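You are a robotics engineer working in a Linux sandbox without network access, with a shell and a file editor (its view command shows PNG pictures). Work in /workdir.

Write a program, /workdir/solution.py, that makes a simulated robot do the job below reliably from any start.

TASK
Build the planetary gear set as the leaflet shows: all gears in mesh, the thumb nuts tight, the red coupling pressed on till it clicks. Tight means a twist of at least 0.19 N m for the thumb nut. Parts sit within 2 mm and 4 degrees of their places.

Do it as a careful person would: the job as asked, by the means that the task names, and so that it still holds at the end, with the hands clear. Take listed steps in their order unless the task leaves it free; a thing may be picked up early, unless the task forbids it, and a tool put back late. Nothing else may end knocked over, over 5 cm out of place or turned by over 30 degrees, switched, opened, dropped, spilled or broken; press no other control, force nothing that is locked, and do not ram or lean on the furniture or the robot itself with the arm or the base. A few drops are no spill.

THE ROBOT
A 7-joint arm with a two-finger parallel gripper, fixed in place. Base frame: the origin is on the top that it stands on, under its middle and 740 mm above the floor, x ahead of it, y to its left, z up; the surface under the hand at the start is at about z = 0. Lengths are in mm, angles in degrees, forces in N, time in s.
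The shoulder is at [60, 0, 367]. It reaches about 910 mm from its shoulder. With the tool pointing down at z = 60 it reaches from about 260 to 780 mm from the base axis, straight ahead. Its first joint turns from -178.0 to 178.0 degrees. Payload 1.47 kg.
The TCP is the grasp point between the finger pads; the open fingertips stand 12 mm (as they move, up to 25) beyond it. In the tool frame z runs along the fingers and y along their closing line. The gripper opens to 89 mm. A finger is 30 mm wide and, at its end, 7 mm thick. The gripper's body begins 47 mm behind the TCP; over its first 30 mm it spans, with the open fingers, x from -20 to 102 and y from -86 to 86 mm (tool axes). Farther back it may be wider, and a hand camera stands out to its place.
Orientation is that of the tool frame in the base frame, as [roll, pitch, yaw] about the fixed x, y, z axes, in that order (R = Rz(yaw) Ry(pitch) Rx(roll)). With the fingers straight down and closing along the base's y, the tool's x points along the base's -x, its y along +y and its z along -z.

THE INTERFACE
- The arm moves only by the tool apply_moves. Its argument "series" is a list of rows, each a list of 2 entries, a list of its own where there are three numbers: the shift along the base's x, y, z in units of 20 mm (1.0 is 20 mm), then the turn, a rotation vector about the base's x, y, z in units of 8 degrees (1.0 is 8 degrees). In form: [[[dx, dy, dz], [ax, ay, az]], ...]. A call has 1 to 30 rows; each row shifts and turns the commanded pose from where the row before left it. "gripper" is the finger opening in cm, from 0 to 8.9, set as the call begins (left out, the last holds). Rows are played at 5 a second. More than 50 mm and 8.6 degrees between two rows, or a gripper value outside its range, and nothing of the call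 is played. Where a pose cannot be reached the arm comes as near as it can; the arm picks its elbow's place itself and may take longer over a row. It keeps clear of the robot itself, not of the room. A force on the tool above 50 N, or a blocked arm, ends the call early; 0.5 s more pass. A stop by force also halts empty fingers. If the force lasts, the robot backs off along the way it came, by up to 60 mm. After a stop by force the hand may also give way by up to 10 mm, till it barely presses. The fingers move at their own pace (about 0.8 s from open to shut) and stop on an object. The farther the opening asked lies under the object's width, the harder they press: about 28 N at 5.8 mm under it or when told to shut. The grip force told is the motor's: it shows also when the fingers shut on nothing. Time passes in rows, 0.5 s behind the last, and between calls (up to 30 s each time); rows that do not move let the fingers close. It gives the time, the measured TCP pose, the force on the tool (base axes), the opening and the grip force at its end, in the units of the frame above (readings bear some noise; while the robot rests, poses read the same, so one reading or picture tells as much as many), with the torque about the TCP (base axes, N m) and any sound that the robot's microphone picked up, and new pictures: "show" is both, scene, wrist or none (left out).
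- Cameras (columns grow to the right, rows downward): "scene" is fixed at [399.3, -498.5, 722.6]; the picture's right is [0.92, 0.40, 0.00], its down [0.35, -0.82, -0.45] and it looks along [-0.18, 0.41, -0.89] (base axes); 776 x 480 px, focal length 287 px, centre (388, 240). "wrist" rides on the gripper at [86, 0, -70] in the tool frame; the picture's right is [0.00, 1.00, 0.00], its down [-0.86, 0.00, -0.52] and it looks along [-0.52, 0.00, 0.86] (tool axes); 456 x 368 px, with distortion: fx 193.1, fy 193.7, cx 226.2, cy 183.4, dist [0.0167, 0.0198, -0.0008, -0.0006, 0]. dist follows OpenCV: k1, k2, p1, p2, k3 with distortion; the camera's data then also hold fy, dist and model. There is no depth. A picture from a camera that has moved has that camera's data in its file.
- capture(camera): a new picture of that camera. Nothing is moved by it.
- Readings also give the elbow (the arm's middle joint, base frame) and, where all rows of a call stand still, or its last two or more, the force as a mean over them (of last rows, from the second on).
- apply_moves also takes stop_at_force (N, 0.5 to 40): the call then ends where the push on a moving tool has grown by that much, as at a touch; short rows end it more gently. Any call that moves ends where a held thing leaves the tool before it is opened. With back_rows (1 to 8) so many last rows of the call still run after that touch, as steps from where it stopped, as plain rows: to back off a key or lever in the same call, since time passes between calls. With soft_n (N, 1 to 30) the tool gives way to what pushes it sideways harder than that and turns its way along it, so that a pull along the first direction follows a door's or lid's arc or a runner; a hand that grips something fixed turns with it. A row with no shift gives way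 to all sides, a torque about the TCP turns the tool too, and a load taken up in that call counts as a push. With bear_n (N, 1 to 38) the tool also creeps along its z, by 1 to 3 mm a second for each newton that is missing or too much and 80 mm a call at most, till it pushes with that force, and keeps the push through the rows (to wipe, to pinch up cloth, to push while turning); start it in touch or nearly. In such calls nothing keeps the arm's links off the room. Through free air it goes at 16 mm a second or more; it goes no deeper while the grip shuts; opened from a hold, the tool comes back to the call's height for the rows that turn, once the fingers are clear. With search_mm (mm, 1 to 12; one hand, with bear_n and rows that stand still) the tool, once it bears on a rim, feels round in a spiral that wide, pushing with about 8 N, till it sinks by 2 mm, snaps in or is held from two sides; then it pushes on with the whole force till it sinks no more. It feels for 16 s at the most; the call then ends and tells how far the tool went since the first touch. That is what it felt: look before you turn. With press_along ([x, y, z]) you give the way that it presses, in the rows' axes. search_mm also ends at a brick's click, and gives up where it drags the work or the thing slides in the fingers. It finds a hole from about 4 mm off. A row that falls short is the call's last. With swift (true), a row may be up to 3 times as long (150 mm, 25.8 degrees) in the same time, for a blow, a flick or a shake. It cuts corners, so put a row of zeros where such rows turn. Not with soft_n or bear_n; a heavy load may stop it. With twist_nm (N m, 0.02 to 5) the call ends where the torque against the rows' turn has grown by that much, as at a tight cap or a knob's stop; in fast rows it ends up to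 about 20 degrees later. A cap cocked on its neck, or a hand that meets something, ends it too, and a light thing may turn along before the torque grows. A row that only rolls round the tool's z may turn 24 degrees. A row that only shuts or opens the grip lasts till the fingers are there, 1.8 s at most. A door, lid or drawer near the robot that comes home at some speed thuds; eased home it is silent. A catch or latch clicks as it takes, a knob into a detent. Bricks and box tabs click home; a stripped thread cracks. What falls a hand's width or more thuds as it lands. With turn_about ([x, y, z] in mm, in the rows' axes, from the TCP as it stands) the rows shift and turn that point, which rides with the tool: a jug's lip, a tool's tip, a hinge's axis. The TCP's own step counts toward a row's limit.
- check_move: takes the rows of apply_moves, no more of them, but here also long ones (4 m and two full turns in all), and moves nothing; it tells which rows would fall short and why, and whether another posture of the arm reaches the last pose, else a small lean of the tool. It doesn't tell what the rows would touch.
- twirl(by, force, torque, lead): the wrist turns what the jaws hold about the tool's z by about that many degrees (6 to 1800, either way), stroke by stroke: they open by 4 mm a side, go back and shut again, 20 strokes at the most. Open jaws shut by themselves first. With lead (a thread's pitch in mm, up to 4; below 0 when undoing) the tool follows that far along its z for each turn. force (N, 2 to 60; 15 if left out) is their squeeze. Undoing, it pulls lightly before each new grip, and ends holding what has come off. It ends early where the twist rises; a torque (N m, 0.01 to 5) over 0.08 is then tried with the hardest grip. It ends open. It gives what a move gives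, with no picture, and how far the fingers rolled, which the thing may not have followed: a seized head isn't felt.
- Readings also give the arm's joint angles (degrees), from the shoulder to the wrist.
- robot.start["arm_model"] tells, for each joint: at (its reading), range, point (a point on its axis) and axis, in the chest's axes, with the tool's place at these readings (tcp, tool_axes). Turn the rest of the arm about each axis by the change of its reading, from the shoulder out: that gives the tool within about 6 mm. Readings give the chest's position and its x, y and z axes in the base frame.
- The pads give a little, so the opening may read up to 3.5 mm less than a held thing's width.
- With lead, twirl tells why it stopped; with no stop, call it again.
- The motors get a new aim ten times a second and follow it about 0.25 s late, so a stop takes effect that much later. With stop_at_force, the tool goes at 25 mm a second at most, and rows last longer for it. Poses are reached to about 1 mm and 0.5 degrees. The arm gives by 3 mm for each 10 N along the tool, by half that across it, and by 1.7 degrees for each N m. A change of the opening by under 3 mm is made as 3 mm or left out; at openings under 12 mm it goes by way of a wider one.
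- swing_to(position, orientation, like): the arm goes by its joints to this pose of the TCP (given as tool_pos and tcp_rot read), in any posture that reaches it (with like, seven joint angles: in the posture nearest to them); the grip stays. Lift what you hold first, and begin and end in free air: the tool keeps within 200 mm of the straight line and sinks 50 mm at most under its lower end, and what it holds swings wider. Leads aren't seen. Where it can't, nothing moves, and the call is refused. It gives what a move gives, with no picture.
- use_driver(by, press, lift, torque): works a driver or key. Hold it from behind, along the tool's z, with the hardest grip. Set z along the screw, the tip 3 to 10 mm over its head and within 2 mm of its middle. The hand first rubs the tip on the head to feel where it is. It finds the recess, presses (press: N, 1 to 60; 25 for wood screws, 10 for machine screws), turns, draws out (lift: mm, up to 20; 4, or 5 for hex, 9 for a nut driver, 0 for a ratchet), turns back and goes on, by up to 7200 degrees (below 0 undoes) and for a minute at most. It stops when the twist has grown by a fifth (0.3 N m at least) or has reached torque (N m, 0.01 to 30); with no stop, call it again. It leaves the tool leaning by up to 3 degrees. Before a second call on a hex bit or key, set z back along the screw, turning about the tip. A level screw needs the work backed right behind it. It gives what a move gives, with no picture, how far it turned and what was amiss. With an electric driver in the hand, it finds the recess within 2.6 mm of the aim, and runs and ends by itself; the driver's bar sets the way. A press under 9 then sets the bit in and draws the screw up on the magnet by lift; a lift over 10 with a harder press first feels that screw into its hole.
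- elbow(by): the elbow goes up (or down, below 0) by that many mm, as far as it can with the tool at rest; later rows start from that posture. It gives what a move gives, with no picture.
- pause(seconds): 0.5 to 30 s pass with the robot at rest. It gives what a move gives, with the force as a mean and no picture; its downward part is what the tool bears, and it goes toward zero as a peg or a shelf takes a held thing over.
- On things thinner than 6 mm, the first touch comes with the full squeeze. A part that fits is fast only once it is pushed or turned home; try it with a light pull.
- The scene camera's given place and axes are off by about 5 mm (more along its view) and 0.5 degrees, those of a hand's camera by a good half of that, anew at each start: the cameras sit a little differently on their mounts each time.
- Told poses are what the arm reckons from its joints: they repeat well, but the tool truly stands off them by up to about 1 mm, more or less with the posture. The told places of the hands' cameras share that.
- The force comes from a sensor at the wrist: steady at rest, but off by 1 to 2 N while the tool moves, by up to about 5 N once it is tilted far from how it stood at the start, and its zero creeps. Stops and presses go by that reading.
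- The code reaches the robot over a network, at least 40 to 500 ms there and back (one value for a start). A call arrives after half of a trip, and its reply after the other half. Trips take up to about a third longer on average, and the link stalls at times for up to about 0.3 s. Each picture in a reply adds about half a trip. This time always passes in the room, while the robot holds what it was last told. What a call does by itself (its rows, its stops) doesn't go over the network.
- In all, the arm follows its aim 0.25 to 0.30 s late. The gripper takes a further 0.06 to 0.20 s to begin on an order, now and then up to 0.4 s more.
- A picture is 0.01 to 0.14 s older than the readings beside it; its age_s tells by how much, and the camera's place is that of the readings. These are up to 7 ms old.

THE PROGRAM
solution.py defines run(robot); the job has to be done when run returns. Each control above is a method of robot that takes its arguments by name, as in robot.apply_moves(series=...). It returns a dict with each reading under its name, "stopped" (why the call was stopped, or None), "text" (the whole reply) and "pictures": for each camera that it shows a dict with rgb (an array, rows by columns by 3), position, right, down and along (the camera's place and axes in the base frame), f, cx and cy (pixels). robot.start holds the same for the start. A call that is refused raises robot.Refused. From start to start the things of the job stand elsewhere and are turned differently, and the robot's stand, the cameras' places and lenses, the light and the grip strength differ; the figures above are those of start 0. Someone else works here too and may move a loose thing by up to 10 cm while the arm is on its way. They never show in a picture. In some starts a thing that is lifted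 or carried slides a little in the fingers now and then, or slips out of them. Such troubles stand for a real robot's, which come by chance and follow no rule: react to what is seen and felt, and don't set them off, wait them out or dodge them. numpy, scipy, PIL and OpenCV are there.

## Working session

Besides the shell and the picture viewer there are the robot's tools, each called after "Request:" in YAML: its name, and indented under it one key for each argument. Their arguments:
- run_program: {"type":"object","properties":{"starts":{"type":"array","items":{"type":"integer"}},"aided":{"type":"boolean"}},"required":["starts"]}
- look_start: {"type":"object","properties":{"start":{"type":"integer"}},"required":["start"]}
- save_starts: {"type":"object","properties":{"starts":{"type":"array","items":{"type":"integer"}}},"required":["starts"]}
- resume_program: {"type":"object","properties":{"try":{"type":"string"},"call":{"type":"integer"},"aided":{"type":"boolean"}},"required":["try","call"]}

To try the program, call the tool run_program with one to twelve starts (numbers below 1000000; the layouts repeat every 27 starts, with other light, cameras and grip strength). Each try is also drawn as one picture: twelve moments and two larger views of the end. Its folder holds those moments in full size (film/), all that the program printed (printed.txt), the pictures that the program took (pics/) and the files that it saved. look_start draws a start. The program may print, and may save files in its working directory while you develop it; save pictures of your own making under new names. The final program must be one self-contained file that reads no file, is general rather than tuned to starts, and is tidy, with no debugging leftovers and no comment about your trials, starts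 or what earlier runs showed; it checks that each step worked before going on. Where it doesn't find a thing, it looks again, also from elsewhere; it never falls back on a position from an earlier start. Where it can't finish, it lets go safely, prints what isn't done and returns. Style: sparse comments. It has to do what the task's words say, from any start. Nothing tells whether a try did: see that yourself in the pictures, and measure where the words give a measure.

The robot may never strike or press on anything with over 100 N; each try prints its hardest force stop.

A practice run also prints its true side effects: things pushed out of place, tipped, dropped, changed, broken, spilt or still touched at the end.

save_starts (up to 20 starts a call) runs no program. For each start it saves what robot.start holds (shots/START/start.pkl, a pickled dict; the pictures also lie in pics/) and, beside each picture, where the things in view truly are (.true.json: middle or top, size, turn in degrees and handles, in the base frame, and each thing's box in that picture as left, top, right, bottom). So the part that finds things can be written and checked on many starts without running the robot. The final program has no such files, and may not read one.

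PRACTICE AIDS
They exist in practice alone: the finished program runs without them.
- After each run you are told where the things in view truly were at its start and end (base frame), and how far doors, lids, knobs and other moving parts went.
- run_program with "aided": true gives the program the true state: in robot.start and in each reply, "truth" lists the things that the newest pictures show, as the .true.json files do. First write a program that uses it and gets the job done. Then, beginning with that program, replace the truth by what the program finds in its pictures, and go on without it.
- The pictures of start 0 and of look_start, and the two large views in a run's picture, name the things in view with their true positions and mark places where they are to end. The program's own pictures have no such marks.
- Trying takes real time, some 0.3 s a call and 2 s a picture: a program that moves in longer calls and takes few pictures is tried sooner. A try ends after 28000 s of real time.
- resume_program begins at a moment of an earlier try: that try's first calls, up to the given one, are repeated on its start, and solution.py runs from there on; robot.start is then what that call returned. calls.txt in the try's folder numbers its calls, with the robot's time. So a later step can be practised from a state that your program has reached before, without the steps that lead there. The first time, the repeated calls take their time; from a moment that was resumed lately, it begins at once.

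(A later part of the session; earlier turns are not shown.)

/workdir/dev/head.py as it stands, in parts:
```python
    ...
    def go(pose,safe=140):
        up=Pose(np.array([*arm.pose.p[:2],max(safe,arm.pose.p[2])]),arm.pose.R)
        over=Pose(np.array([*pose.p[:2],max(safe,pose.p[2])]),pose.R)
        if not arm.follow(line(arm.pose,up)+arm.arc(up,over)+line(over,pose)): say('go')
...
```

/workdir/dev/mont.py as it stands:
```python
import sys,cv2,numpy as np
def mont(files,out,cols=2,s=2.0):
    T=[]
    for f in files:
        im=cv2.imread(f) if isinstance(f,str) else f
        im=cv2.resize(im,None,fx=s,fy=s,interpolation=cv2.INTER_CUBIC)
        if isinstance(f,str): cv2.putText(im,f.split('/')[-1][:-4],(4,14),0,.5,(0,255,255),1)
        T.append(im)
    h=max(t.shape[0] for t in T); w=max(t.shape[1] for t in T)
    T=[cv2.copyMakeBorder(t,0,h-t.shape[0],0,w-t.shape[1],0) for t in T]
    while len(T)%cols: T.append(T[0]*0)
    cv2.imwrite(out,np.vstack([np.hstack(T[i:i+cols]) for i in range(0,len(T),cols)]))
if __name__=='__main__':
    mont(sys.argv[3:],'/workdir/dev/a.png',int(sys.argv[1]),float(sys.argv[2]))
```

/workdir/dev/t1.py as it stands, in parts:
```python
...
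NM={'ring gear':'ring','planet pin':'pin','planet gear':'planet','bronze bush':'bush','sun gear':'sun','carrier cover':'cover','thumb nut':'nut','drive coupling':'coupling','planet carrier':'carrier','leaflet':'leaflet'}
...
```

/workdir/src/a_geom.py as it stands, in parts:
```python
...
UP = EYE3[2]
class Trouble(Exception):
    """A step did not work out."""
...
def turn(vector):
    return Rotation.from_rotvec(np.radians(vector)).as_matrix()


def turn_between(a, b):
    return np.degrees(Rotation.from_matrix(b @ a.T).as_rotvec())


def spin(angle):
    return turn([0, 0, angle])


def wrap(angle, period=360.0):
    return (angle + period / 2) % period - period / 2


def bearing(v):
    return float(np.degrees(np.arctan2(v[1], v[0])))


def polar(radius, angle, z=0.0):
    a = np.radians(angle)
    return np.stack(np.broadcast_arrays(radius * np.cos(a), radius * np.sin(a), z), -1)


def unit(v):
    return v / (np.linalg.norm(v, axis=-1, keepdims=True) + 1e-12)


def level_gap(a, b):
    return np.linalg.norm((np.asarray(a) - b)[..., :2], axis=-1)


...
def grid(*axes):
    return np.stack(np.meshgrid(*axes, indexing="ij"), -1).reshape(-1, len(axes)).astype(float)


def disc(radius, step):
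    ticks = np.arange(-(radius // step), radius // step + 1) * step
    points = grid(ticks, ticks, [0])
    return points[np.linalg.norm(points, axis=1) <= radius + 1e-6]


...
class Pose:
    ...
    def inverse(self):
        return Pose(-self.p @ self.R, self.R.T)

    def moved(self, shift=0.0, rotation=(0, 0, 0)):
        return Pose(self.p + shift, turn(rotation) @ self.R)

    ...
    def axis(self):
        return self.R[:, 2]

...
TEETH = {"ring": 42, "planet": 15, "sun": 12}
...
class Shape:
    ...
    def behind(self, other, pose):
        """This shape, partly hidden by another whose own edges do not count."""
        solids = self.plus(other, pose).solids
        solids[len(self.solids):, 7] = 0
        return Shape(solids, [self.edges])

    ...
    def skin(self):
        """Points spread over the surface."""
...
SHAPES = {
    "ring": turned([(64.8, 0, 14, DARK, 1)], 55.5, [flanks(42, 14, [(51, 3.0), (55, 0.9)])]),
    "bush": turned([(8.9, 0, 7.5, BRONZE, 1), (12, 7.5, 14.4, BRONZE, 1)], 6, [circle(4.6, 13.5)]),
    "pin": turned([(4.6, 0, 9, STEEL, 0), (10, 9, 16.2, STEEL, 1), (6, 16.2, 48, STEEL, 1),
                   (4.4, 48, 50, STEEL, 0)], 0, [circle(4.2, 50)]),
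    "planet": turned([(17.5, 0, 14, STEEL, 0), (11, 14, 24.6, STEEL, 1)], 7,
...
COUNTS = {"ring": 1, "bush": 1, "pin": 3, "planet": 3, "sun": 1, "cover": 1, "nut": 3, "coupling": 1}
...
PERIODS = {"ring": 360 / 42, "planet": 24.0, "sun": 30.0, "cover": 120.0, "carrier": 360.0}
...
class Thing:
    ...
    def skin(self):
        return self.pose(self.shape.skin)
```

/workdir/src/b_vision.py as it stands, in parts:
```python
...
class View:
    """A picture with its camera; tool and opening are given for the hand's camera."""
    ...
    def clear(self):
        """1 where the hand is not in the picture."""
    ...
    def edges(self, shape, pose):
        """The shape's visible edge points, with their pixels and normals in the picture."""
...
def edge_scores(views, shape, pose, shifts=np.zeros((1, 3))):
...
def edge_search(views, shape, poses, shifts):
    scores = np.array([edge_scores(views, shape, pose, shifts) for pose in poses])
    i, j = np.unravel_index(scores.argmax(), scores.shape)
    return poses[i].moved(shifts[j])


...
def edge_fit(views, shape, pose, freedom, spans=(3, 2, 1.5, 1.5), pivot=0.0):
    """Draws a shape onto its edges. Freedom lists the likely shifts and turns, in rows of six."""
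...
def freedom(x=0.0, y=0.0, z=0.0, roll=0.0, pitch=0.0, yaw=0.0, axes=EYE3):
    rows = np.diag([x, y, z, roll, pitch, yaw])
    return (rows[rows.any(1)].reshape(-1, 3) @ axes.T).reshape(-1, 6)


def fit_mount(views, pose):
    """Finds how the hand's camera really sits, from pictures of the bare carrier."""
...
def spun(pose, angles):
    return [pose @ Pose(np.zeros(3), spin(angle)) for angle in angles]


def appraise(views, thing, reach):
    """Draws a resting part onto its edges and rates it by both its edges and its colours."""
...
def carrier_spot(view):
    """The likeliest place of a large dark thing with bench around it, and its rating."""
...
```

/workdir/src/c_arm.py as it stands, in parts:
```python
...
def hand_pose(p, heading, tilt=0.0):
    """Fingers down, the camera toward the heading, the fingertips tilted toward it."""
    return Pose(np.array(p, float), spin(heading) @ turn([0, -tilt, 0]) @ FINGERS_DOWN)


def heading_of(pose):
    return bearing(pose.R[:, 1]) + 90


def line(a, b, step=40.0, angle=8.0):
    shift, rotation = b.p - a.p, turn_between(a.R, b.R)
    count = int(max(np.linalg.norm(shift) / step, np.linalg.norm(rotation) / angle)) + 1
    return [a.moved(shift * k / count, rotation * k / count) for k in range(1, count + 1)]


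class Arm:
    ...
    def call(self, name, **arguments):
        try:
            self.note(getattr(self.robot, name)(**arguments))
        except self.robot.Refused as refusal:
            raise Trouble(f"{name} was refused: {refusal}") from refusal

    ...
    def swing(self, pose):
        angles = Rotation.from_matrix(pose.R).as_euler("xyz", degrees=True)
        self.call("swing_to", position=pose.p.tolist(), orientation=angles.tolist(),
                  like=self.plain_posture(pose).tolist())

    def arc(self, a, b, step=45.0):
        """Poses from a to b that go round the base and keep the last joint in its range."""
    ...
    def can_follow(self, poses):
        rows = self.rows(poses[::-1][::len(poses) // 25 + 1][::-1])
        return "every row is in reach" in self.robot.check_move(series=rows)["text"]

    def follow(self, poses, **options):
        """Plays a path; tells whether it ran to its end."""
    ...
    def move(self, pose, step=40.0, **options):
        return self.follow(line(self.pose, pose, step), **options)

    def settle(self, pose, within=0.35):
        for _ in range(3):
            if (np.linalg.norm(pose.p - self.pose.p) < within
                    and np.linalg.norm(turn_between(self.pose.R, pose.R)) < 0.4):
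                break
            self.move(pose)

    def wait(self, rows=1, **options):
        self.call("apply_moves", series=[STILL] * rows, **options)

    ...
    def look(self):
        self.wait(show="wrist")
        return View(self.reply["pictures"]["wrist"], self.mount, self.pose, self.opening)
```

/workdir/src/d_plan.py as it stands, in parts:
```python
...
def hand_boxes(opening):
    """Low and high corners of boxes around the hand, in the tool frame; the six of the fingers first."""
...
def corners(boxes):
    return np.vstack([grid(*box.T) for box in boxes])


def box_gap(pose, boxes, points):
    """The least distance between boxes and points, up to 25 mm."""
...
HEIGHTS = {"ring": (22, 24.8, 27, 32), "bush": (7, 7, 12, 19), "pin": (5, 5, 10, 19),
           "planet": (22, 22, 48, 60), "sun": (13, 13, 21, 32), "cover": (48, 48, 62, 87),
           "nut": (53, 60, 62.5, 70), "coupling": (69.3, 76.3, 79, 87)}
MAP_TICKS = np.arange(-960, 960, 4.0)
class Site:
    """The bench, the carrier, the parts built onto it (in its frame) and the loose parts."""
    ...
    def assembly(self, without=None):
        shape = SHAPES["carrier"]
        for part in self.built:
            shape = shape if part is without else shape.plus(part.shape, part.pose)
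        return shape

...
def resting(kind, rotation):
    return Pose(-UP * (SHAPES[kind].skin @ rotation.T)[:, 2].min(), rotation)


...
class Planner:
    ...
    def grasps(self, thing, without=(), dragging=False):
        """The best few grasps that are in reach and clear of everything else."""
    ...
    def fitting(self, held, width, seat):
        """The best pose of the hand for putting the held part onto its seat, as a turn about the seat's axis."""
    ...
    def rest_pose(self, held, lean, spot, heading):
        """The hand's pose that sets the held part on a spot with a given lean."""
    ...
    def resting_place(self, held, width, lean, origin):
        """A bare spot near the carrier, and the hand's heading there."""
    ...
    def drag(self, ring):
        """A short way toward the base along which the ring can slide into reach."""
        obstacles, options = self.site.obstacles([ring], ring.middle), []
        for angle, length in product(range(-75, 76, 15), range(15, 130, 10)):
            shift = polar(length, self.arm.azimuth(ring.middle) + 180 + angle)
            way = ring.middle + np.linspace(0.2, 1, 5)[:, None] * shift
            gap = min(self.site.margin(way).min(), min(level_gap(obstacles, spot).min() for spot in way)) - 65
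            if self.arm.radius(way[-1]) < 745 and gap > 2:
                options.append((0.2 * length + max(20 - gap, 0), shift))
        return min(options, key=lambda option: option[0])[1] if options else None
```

```bash
cd /workdir; python3 - <<'E'
s=open('src/d_plan.py').read()
s=s.replace('''"""A short way toward the base along which the ring can slide into reach."""''','''"""A short way along which the ring can slide into easy reach."""''')
s=s.replace("product(range(-75, 76, 15), range(15, 130, 10))","product(range(0, 360, 15), range(25, 130, 10))")
s=s.replace("polar(length, self.arm.azimuth(ring.middle) + 180 + angle)","polar(length, angle)")
s=s.replace("if self.arm.radius(way[-1]) < 745 and gap > 2:","if 240 < self.arm.radius(way[-1]) < 745 and gap > 2:")
open('src/d_plan.py','w').write(s)
E
cat > src/e_job.py <<'E'


# ---------------------------------------------------------------- the job

STEPS = ([("ring", 0), ("bush", 0)] + [(kind, k) for kind in ("pin", "planet") for k in range(3)]
         + [("sun", 0), ("cover", 0)] + [("nut", k) for k in range(3)] + [("coupling", 0)])
# Views of the bench: the hand's distance from the base, its offset to the side, its height and its tilt.
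SURVEY = [(200, 0, 150, -22), (290, 70, 190, 5), (290, -70, 190, 5), (440, -80, 190, 22), (440, 80, 190, 22),
          (630, 70, 190, 30), (630, -70, 190, 30), (430, 0, 300, 20)]
TWISTS = {"planet": (6, -6, 12, 3, -3), "sun": (6, -6, 12, -12, 3), "cover": (1.5, -1.5, 3, -3)}
TIGHT, TIGHTEN = 0.2, 0.24


class Job:
    def __init__(self, robot):
        self.start, self.arm = robot.start, Arm(robot)
        self.site = Site(Pose(np.array([2000.0, 0, 0])))
        self.planner = Planner(self.arm, self.site)
        self.held, self.width = None, 0.0
        self.surveyed, self.lost_at, self.dismissed = False, None, []

    # -------- moving

    def load(self, tool):
        """The outermost points of the hand and of what it holds."""
        points = corners(hand_boxes(self.arm.opening))
        return tool(points if self.held is None else np.vstack([points, self.held.skin[::5]]))

    def gap(self, tool, obstacles, opening=None):
        gap = box_gap(tool, hand_boxes(opening or self.arm.opening), obstacles)
        if self.held is not None:
            size = self.held.shape.skin
            gap = min(gap, box_gap(tool @ self.held.pose, [(size.min(0), size.max(0))], obstacles))
        return gap

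    def route(self, goal, opening=None, step=42.0):
        """Up, round at a height that clears all that is known, and down again."""
        arm, obstacles = self.arm, self.site.obstacles()
        for level in range(72, 240, 12):
            raised = lambda tool: tool.moved(UP * max(level - self.load(tool)[:, 2].min(), 0))
            top = raised(arm.pose)
            across = [raised(tool) for tool in arm.arc(top, raised(goal), step)]
            if all(self.gap(tool, obstacles, opening) > 9 for tool in [top] + across):
                break
        return line(arm.pose, top, step) + across + line(across[-1], goal, step)

    def check_motion(self):
        if self.held is not None and self.arm.opening < self.width - 4.5:
            kind, self.held, self.lost_at = self.held.kind, None, self.arm.pose.p
            raise Trouble(f"the {kind} slipped out of the fingers")

    def travel(self, goal, opening=None):
        arm = self.arm
        options = {} if opening is None else {"gripper": min(opening / 10, 8.9)}
        heavy = self.held is not None and self.held.kind == "ring"
        arrived = arm.follow(self.route(goal, opening, 20 if heavy else 42), **options)
        self.check_motion()
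        if arrived and np.linalg.norm(goal.p - arm.pose.p) > 3:
            arm.move(goal)
        if not arrived or np.linalg.norm(goal.p - arm.pose.p) > 6:
            raise Trouble(f"the arm did not get through: {arm.stopped or 'out of reach'}")

    def feel(self, goal, force=5.0, step=5.0):
        """Moves until something is touched; tells how much of the way was left."""
        way = unit(goal.p - self.arm.pose.p)
        self.arm.move(goal, step, stop_at_force=force)
        self.check_motion()
        return float((goal.p - self.arm.pose.p) @ way)

    def withdraw(self, height):
        """Rises straight up, or first back along the fingers where that is blocked."""
        arm, obstacles = self.arm, self.site.obstacles(near=self.arm.pose.p)
        boxes, path = hand_boxes(arm.opening), [arm.pose.moved(UP * height)]
        if min(box_gap(arm.pose.moved(UP * z), boxes, self.site.stand) for z in range(0, 100, 10)) < 5:
            back = arm.pose.moved(UP * 3 - 55 * arm.pose.axis)
            path = line(arm.pose, back, 15) + [back.moved(UP * max(height - 45, 0))]
        else:
            path = line(arm.pose, arm.pose.moved(UP * 12), 6) + path
        arm.follow(path)
        self.check_motion()

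    def over_bench(self, radius, side, z, tilt):
        ahead = self.arm.azimuth(self.site.carrier.p)
        return hand_pose(self.arm.shoulder * (1, 1, 0) + polar(radius, ahead, z) + polar(side, ahead + 90), ahead, tilt)

    def straighten(self):
        """Brings the elbow and the wrist back to their plain posture once they have wandered off."""
        if abs(self.arm.joints[2]) > 40 or abs(self.arm.joints[4]) > 65:
            home = self.over_bench(420, 0, 240, 0)
            self.arm.follow(self.route(home))
            self.arm.swing(home)

    # -------- looking

    def find_carrier(self):
        arm, pictures = self.arm, self.start["pictures"]
        views = [View(pictures["scene"]), View(pictures["wrist"], None, arm.pose, arm.opening)]
        arm.move(arm.pose.moved(UP * max(380 - arm.pose.p[2], 0)), gripper=8.9)
        for roll in (None, -90, 0, 90, 0):
            if roll is not None:
                azimuth = arm.azimuth(arm.pose.p)
                arm.swing(hand_pose(polar(330, azimuth, 400) + arm.shoulder * (1, 1, 0), azimuth + roll))
                arm.wait(show="both")
                views = [View(arm.reply["pictures"]["scene"]), arm.look()]
            score, spot = max((carrier_spot(view) for view in views), key=lambda found: found[0])
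            if score > (0.65 if roll is None else 0.5):
                self.site.carrier = Pose(spot)
                arm.swing(self.over_bench(arm.radius(spot) - 30, 0, 330, 0))
                if self.place_carrier(range(0, 360, 3)):
                    return
        raise Trouble("the carrier was not found")

    def place_carrier(self, turns):
        """Finds the carrier anew from above its last place."""
        arm, site = self.arm, self.site
        for roll in (0, 50):
            heading = arm.azimuth(site.carrier.p) + roll
            self.travel(hand_pose(site.carrier.p + UP * 215 - polar(45, heading), heading))
            view, shape = arm.look(), site.assembly()
            score, spot = carrier_spot(view)
            for centre in [spot] * (level_gap(spot, site.carrier.p) < 150) + [site.carrier.p]:
                pose = edge_search([view], shape, spun(Pose(centre, site.carrier.R), turns), disc(16, 2))
                pose = edge_fit([view], shape, pose, freedom(3, 3, 3, yaw=3))
                if edge_scores([view], shape, pose)[0] > 0.33:
                    site.carrier = Pose(pose.p * (1, 1, 0), pose.R)
                    return True
        return False

    def calibrate(self):
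        arm, site, views = self.arm, self.site, []
        for roll in (100, 0, -100):
            heading = arm.azimuth(site.carrier.p) + roll
            self.travel(hand_pose(site.carrier.p + UP * 100 - polar(15, heading), heading))
            views.append(arm.look())
        mount, pose = fit_mount(views, site.carrier)
        if edge_scores(views, SHAPES["carrier"], pose)[0] < 0.42:
            raise Trouble("the pictures of the carrier do not agree")
        arm.mount, site.carrier = mount, pose

    def survey(self, shift=0):
        arm, site, views = self.arm, self.site, []
        self.straighten()
        stops = [(radius + shift, side, z, tilt) for radius, side, z, tilt in SURVEY]
        if self.lost_at is not None:
            along, side, _ = spin(-arm.azimuth(site.carrier.p)) @ (self.lost_at - arm.shoulder)
            radius, tilt = np.clip(along - 70, 270, 700), np.interp(along, (300, 500, 800), (0, 15, 30))
            stops += [(radius, np.clip(side, -40, 40) + aside, 135, tilt) for aside in (-50, 50)]
        for stop in stops:
            self.travel(self.over_bench(*stop), 89)
            views.append(arm.look())
        wanted = {kind: COUNTS[kind] - sum(part.kind == kind for part in site.built) for kind in COUNTS}
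        site.survey(views, {kind: count for kind, count in wanted.items() if count}, self.dismissed)
        self.surveyed, self.lost_at = True, None

    def track(self, view):
        """Follows the carrier and the turn of the ring."""
        site, shape = self.site, self.site.assembly()
        if self.held is not None:
            shape = shape.behind(self.held.shape, site.carrier.inverse() @ view.tool @ self.held.pose)
        pose = edge_search([view], shape, [site.carrier], disc(4, 1))
        pose = edge_fit([view], shape, pose, freedom(2, 2, 1, yaw=2))
        if edge_scores([view], shape, pose)[0] < 0.3:
            return False
        site.carrier = pose
        if 0 < len(site.built) < 9:
            site.built[0].pose = self.match(view, site.built[0]).pose
        return True

    def match(self, view, part):
        """Draws a part of the assembly onto its edges."""
        site, period = self.site, PERIODS.get(part.kind)
        shape = part.shape.behind(site.assembly(part), part.pose.inverse())
        turns = np.arange(-period / 2, period / 2, period / 12) if part.kind in TEETH else [0]
        pose = edge_search([view], shape, spun(site.carrier @ part.pose, turns), disc(1, 0.5))
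        pose = edge_fit([view], shape, pose, freedom(0.4, 0.4, yaw=bool(period)), (1.5, 1.5))
        score = float(edge_scores([view], shape, pose)[0])
        return Thing(part.kind, Pose(part.pose.p, site.carrier.R.T @ pose.R), score)

    def inspect(self, seat):
        """Looks at a place on the carrier from up to three sides; yields the views."""
        arm, site = self.arm, self.site
        for roll in (0, -80, 80):
            spot = site.carrier(seat.p * (0.5, 0.5, 0))
            heading = arm.azimuth(spot) + roll
            tool = hand_pose(spot + UP * max(site.assembly().height + 45, seat.p[2] + 80) - polar(10, heading), heading, 5)
            self.travel(tool, 70)
            view = arm.look()
            if self.track(view):
                yield view
            elif not self.place_carrier(range(-45, 46, 3)):
                raise Trouble("the carrier is not in its place")

    def seated(self, kind, seat):
        """The part as it is seen on its seat, if it is there."""
        for view in self.inspect(seat):
            part = self.match(view, Thing(kind, seat))
            if part.score > 0.36:
                return part
        return None

    def watch_hold(self, view):
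        """Follows the held part, which may slide or swivel between the pads."""
        held, tool = self.held, view.tool
        shape, pose = held.shape, tool @ held.pose
        pivot = float(np.clip(pose.inverse()(tool([0, 0, 18]))[2], 0, shape.height))
        ring = held.kind == "ring"
        axes = spin(heading_of(tool))
        free = freedom(0.7 + ring, 0.6, 0.5, 0.5 + 2 * ring, 1.5, 2 * (held.kind in PERIODS), axes)
        free = free if pose.lean < 20 else free[:5]
        fits = [edge_fit([view], shape, pose, free, pivot=pivot)]
        centre = pose([0, 0, pivot])
        swivelled = [Pose(centre, turn(tool.R[:, 1] * angle)) @ pose.moved(-centre) for angle in range(-24, 25, 4)]
        slid = edge_search([view], shape, swivelled, grid([-1, 0, 1], [-1, 0, 1], np.arange(-14, 3, 1.0)) @ axes.T)
        fits.append(edge_fit([view], shape, slid, free * np.where(np.arange(6) == 2, 3, 1), pivot=pivot))
        scores = [edge_scores([view], shape, fit)[0] for fit in fits]
        best = int(scores[1] > scores[0] + 0.07)
        self.held = Thing(held.kind, tool.inverse() @ fits[best], float(scores[best]))

    # -------- handling

    def plan(self, thing, dragging=False):
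        for grasp in self.planner.grasps(thing, dragging=dragging):
            if self.arm.can_follow(self.route(grasp.hover, grasp.opening) + [grasp.tool]):
                return grasp
        return None

    def sight(self, thing):
        """Places a loose part and its neighbours exactly from close by."""
        view = self.arm.look()
        for other in self.site.loose:
            if other is thing or level_gap(other.middle, thing.middle) < 110:
                fit = appraise([view], other, 6 if other is thing else 4)
                if fit.score > (0.85 if other is thing else 1.05):
                    other.pose = fit.pose
                elif other is thing:
                    self.dismissed.append(thing)
                    self.lost_at = thing.middle
                    raise Trouble(f"the {thing.kind} is not where it was seen")

    def grasp(self, thing, grasp, dragging=False):
        arm = self.arm
        for _ in range(3):
            self.travel(grasp.hover, grasp.opening)
            self.sight(thing)
            grasp = self.plan(thing, dragging)
            if grasp is None:
                raise Trouble(f"there is no room for the fingers at the {thing.kind}")
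            if np.linalg.norm(turn_between(arm.pose.R, grasp.tool.R)) < 15 and level_gap(arm.pose.p, grasp.hover.p) < 15:
                break
        else:
            self.travel(grasp.hover, grasp.opening)
        arm.move(grasp.hover, gripper=grasp.opening / 10)
        # The ring needs all the depth that the bench allows.
        deeper = 3.0 * (thing.kind == "ring")
        left = self.feel(grasp.tool.moved(deeper * grasp.tool.axis), 4) - deeper
        if left > 3:
            raise Trouble(f"the fingers met something on their way to the {thing.kind}")
        if arm.stopped:
            arm.move(arm.pose.moved(UP * 0.6))
        arm.grip(0)
        if abs(arm.opening + 0.5 - grasp.width) > 3.5:
            self.lost_at = thing.middle
            raise Trouble(f"the fingers missed the {thing.kind}")
        pose = arm.pose.inverse() @ thing.pose
        pose = pose.moved(0, np.degrees(np.cross(pose.axis, unit(pose.axis * (1, 0, 1)))))
        if thing.kind != "ring":
            pose.p[1] = 0
        self.site.loose.remove(thing)
        self.held, self.width = Thing(thing.kind, pose), arm.opening
        return grasp

    def release(self, extra):
        self.held = None
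        self.arm.grip(self.width + extra)
        self.withdraw(40)

    def set_down(self, lean):
        arm, planner = self.arm, self.planner
        self.watch_hold(arm.look())
        spot, heading = planner.resting_place(self.held, self.width, lean, arm.pose.p)
        self.travel(planner.rest_pose(self.held, lean, spot, heading).moved(UP * 20))
        self.watch_hold(arm.look())
        tool = planner.rest_pose(self.held, lean, spot, heading)
        arm.settle(tool.moved(UP * 15), 0.8)
        if self.feel(tool.moved(-UP * 8), 6 if self.held.kind == "ring" else 3, 2.5) > 15:
            self.surveyed = False
            raise Trouble(f"the spot for the {self.held.kind} is not bare")
        pose = arm.pose @ self.held.pose
        thing = Thing(self.held.kind, resting(self.held.kind, pose.R if lean else spin(pose.yaw)))
        thing.pose.p[:2] = pose.p[:2]
        self.release(12)
        self.site.loose.append(thing)

    def take(self, thing):
        """Lifts a part, or else makes way for that; tells the lean that it is to be set down with."""
        grasp = self.plan(thing)
        if grasp is not None:
            grasp = self.grasp(thing, grasp)
            self.withdraw(45)
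            return grasp.lean
        others = sorted((other for other in self.site.loose if other is not thing),
                        key=lambda other: level_gap(other.middle, thing.middle))[:4]
        for other in others:
            if self.planner.grasps(thing, [other]) and self.plan(other):
                self.set_down(self.take(other))
                return None
        if thing.kind == "ring":
            shift, grasp = self.planner.drag(thing), self.plan(thing, True)
            if shift is not None and grasp is not None:
                self.grasp(thing, grasp, True)
                self.arm.move(self.arm.pose.moved(shift + UP * 0.5), 5, stop_at_force=15)
                thing.pose = self.arm.pose @ self.held.pose
                thing.pose = Pose(thing.pose.p * (1, 1, 0), spin(thing.pose.yaw))
                self.release(12)
                self.site.loose.append(thing)
                return None
        for other in others:
            if self.plan(other):
                self.set_down(self.take(other))
                return None
        raise Trouble(f"the {thing.kind} cannot be reached")

    def choose(self, kind):
        for shift in (0, 35):
            if not self.surveyed:
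                self.survey(shift)
            things = [thing for thing in self.site.loose if thing.kind == kind]
            if things:
                # The easiest first: it may stand in the way of the others.
                return min(things, key=lambda thing: abs(self.arm.radius(thing.middle) - 450)
                           + 300 * (not thing.upright) + 600 * max(1.1 - thing.score, 0))
            self.surveyed = False
        raise Trouble(f"no {kind} was found")

    # -------- fitting

    def letting_go(self, kind, index):
        seat = self.site.seat(kind, index)
        return self.site.carrier @ seat.moved(UP * (HEIGHTS[kind][1] - seat.p[2]))

    def insert(self, kind, index, angle):
        """Brings the held part onto its seat; tells whether it went far enough to be let go."""
        arm, (_, goal, caught, clear) = self.arm, HEIGHTS[kind]
        period = PERIODS[kind] if kind in TWISTS else 360

        def tool(height, twist=0.0):
            seat = self.letting_go(kind, index)
            near = (arm.pose @ self.held.pose).yaw if twist is not None else seat.yaw + angle
            turned = near - seat.yaw - (wrap(near - seat.yaw, period) if kind in TWISTS else 0) + (twist or 0)
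            return spun(seat, [turned])[0].moved(UP * height) @ self.held.pose.inverse()

        self.travel(tool(max(clear, 74) - goal, None))
        for height in sorted({max(clear, 74) - goal, clear - goal}, reverse=True):
            if arm.pose.p[2] - tool(height).p[2] > 3:
                arm.move(tool(arm.pose.p[2] - tool(0).p[2]))
                if self.feel(tool(height)) > 2.5:
                    return False
            view = arm.look()
            self.check_motion()
            self.watch_hold(view)
            if not self.track(view):
                if not self.place_carrier(range(-45, 46, 3)):
                    raise Trouble("the carrier is not in its place")
                return False
        home = tool(0)
        arm.settle(home.moved(UP * (clear - goal)))
        twists, searches = list(TWISTS.get(kind, ())), 2
        pivot = Pose(self.letting_go(kind, index).p)
        high = self.feel(home.moved(-UP * 6), 5, 2.5) - 6
        while high > 1.5:
            if twists and high < 20:
                twisted = pivot @ Pose(np.zeros(3), spin(twists.pop(0))) @ pivot.inverse() @ home
                arm.follow([arm.pose.moved(UP * 2), twisted.moved(UP * (high + 2))])
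                left = self.feel(twisted.moved(-UP * 6), 5, 2.5) - 6
            elif searches:
                searches -= 1
                arm.wait(3, bear_n=8, search_mm=4, press_along=[0, 0, -1])
                self.check_motion()
                arm.move(arm.pose.moved(UP * 0.3 * max(arm.force[2] - 1, 0)))
                left = arm.pose.p[2] - home.p[2]
                home = Pose(np.array([*arm.pose.p[:2], home.p[2]]), home.R)
            else:
                break
            high = left
        return high < caught - goal

    def tighten(self, seat):
        arm, site = self.arm, self.site
        centre = site.carrier(seat.p * (1, 1, 0))
        outward = bearing(centre - site.carrier.p)
        heading = min((outward + 90 * k for k in range(4)), key=lambda h: abs(wrap(h - arm.azimuth(centre))))
        tool = lambda tips: hand_pose(site.carrier(seat.p * (1, 1, 0) + UP * (tips + 25)), heading)
        self.travel(tool(92), 33)
        arm.settle(tool(92))
        if self.feel(tool(71)) > 2:
            raise Trouble("the fingers do not get around the nut")
        for _ in range(6):
            arm.settle(Pose(tool(71).p, hand_pose(centre, heading_of(arm.pose)).R), 0.5)
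            arm.call("twirl", by=1800, force=15, torque=TIGHTEN, lead=1.0)
            if arm.stopped:
                break
        grip = Pose(tool(68.5).p, hand_pose(centre, heading_of(arm.pose)).R)
        arm.settle(grip, 0.5)
        arm.wait(3)
        rest, twist = arm.moment[2], 0.0
        arm.grip(0)
        for _ in range(12 if abs(arm.opening - 24.5) < 3 else 0):
            arm.move(arm.pose.moved(0, [0, 0, -1.5]))
            twist = arm.moment[2] - rest
            if twist > TIGHTEN - 0.02:
                break
        self.width = 25.0
        self.release(6)
        if twist < TIGHT:
            raise Trouble(f"the nut holds only {twist:.2f} N m")

    def press_coupling(self):
        """Presses on the lugs with the fingertips, giving way sideways, until the coupling clicks."""
        arm, carrier = self.arm, self.site.carrier
        tool = lambda tips: hand_pose(carrier(UP * (tips + 25)), arm.azimuth(carrier.p))
        self.travel(tool(115), 4.5)
        arm.settle(tool(115))
        arm.wait(3)
        rest = arm.force
        self.feel(tool(90), 4, 2.5)
        for _ in range(30):
            push = arm.force - rest
            if "snap" in arm.heard or "click" in arm.heard or push[2] > 34 or arm.pose.p[2] < tool(90).p[2]:
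                break
            arm.move(arm.pose.moved(push * (0.1, 0.1, 0) - UP * 1.2))
        high = arm.pose.p[2] - tool(95.3).p[2]
        self.withdraw(40)
        if abs(high) > 2:
            raise Trouble("the coupling did not click home")

    def recover(self):
        """Gets the hand empty and clear."""
        self.surveyed = False
        if self.held is not None:
            try:
                self.withdraw(45)
                self.set_down(0 if (self.arm.pose @ self.held.pose).lean < 45 else
                              np.copysign(90, self.held.pose.axis[0]))
                return
            except Trouble:
                if self.held is not None:
                    self.feel(self.arm.pose.moved(-UP * 150))
        self.width = self.arm.opening
        self.release(6)

    def fit(self, kind, index):
        """One try at getting a part from the bench onto its seat; tells whether it was let go there."""
        self.straighten()
        lean = self.take(self.choose(kind))
        if lean is None:
            return False
        for _ in range(3 if lean == 0 else 0):
            angle = self.planner.fitting(self.held, self.width, self.letting_go(kind, index))
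            if angle is None:
                break
            if self.insert(kind, index, angle):
                self.release(6)
                return True
            self.withdraw(45)
        self.set_down(lean)
        return False

    def step(self, kind, index):
        site, placed, troubles = self.site, False, 0
        for _ in range(24):
            try:
                placed = placed or self.fit(kind, index)
                if placed:
                    seat = site.seat(kind, index)
                    if kind == "nut":
                        self.tighten(seat)
                    if kind == "coupling":
                        self.press_coupling()
                    part = self.seated(kind, seat)
                    if part is not None:
                        return site.built.append(part)
                    placed = False
                    raise Trouble(f"the {kind} is not on its seat")
            except Trouble as trouble:
                print(f"{kind}: {trouble}")
                troubles += 1
                self.recover()
                if troubles == 6:
                    break
        raise Trouble(f"the {kind} could not be fitted")

    def build(self):
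        for attempt in range(3):
            try:
                self.find_carrier() if attempt == 0 else self.place_carrier(range(0, 360, 3))
                self.calibrate()
                break
            except Trouble:
                if attempt == 2:
                    raise
        for kind, index in STEPS:
            self.step(kind, index)


def run(robot):
    job = Job(robot)
    try:
        job.build()
        print("The gear set is built.")
    except Trouble as trouble:
        print(f"Stopped: {trouble}. Not done:", ", ".join(kind for kind, _ in STEPS[len(job.site.built):]))
    job.arm.move(job.arm.pose.moved(UP * max(260 - job.arm.pose.p[2], 0)))
E
cat > dev/t4.py <<'E'
import sys
exec(open('dev/t1.py').read().split("if __name__")[0])
exec(open('src/c_arm.py').read()+open('src/d_plan.py').read())
for s in map(int,sys.argv[1:]):
    t0=time.time(); th,V,mount,pose,c=load(s)
    site=Site(pose); site.survey(V[:7],COUNTS,[])
    out=[]
    for f in site.loose:
        d,n=min((level_gap(f.middle,np.array(t['centre'])),NM[t['name']]) for t in th)
        out.append('%s %.2f/%s%s'%(f.kind,f.score,('%.0f'%d if n==f.kind and d<10 else 'X'+(n if d<20 else '')),'@%d,%d'%(f.pose.lean,f.pose.p[2]) if f.pose.p[2] else ''))
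    print(s,len(out),'; '.join(out),round(time.time()-t0,1))
    cv2.imwrite(f'/tmp/m{s}.png',np.clip(128+site.margins*3,0,255).astype(np.uint8)[200:,:][::-1,::-1])
E
(python3 dev/t4.py 0 2 5 > /tmp/a.txt &  python3 dev/t4.py 14 20 22 > /tmp/b.txt; wait); cat /tmp/a.txt /tmp/b.txt;  python3 dev/mont.py 3 0.9 /tmp/m{0,2,5,14,20,22}.png
```

```text
0 14 nut 1.56/1; planet 1.54/0; nut 1.54/1; nut 1.53/2; planet 1.51/0@0,0; bush 1.49/2; cover 1.44/2@0,0; coupling 1.43/1; planet 1.40/1; ring 1.36/1@0,0; pin 1.25/1; sun 1.19/1@0,0; pin 1.16/2; pin 1.14/2 21.5
2 14 cover 1.58/1; planet 1.57/1; nut 1.55/0; nut 1.52/1; bush 1.51/1; ring 1.47/0; nut 1.44/1; coupling 1.41/1; planet 1.41/1@0,0; planet 1.20/3; pin 1.17/1; sun 1.10/2@0,4; pin 1.10/1; pin 1.09/1 21.3
5 14 planet 1.52/1; nut 1.52/1; planet 1.51/0@0,0; cover 1.51/2; nut 1.48/0; nut 1.44/0; planet 1.44/0@0,0; coupling 1.42/1; bush 1.35/2; ring 1.33/1@0,0; pin 1.23/1; pin 1.20/1; sun 1.12/0@0,0; pin 0.97/0 20.7
14 14 cover 1.59/0; bush 1.56/0; planet 1.56/0; nut 1.53/0; ring 1.52/1; nut 1.51/1; planet 1.49/1@0,0; coupling 1.39/1; nut 1.30/1; planet 1.17/3@0,0; sun 1.17/2@0,0; pin 1.15/1; pin 1.13/2; pin 0.96/2 20.8
20 13 nut 1.58/2; nut 1.57/2; cover 1.55/3; planet 1.49/2@0,0; ring 1.47/3@0,0; coupling 1.46/2; planet 1.41/2@0,0; planet 1.38/2@0,0; nut 1.37/3; bush 1.37/2; pin 1.20/2; sun 1.19/1@0,0; pin 1.15/2 19.2
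22 14 nut 1.53/1; cover 1.53/1@0,0; planet 1.46/1@0,0; nut 1.43/1; bush 1.41/1; ring 1.41/1@0,0; planet 1.39/0@0,0; nut 1.38/1; coupling 1.32/1; pin 1.28/2; sun 1.18/1@0,0; planet 1.17/1; pin 1.17/1; pin 1.07/2@97,11 19.9
```

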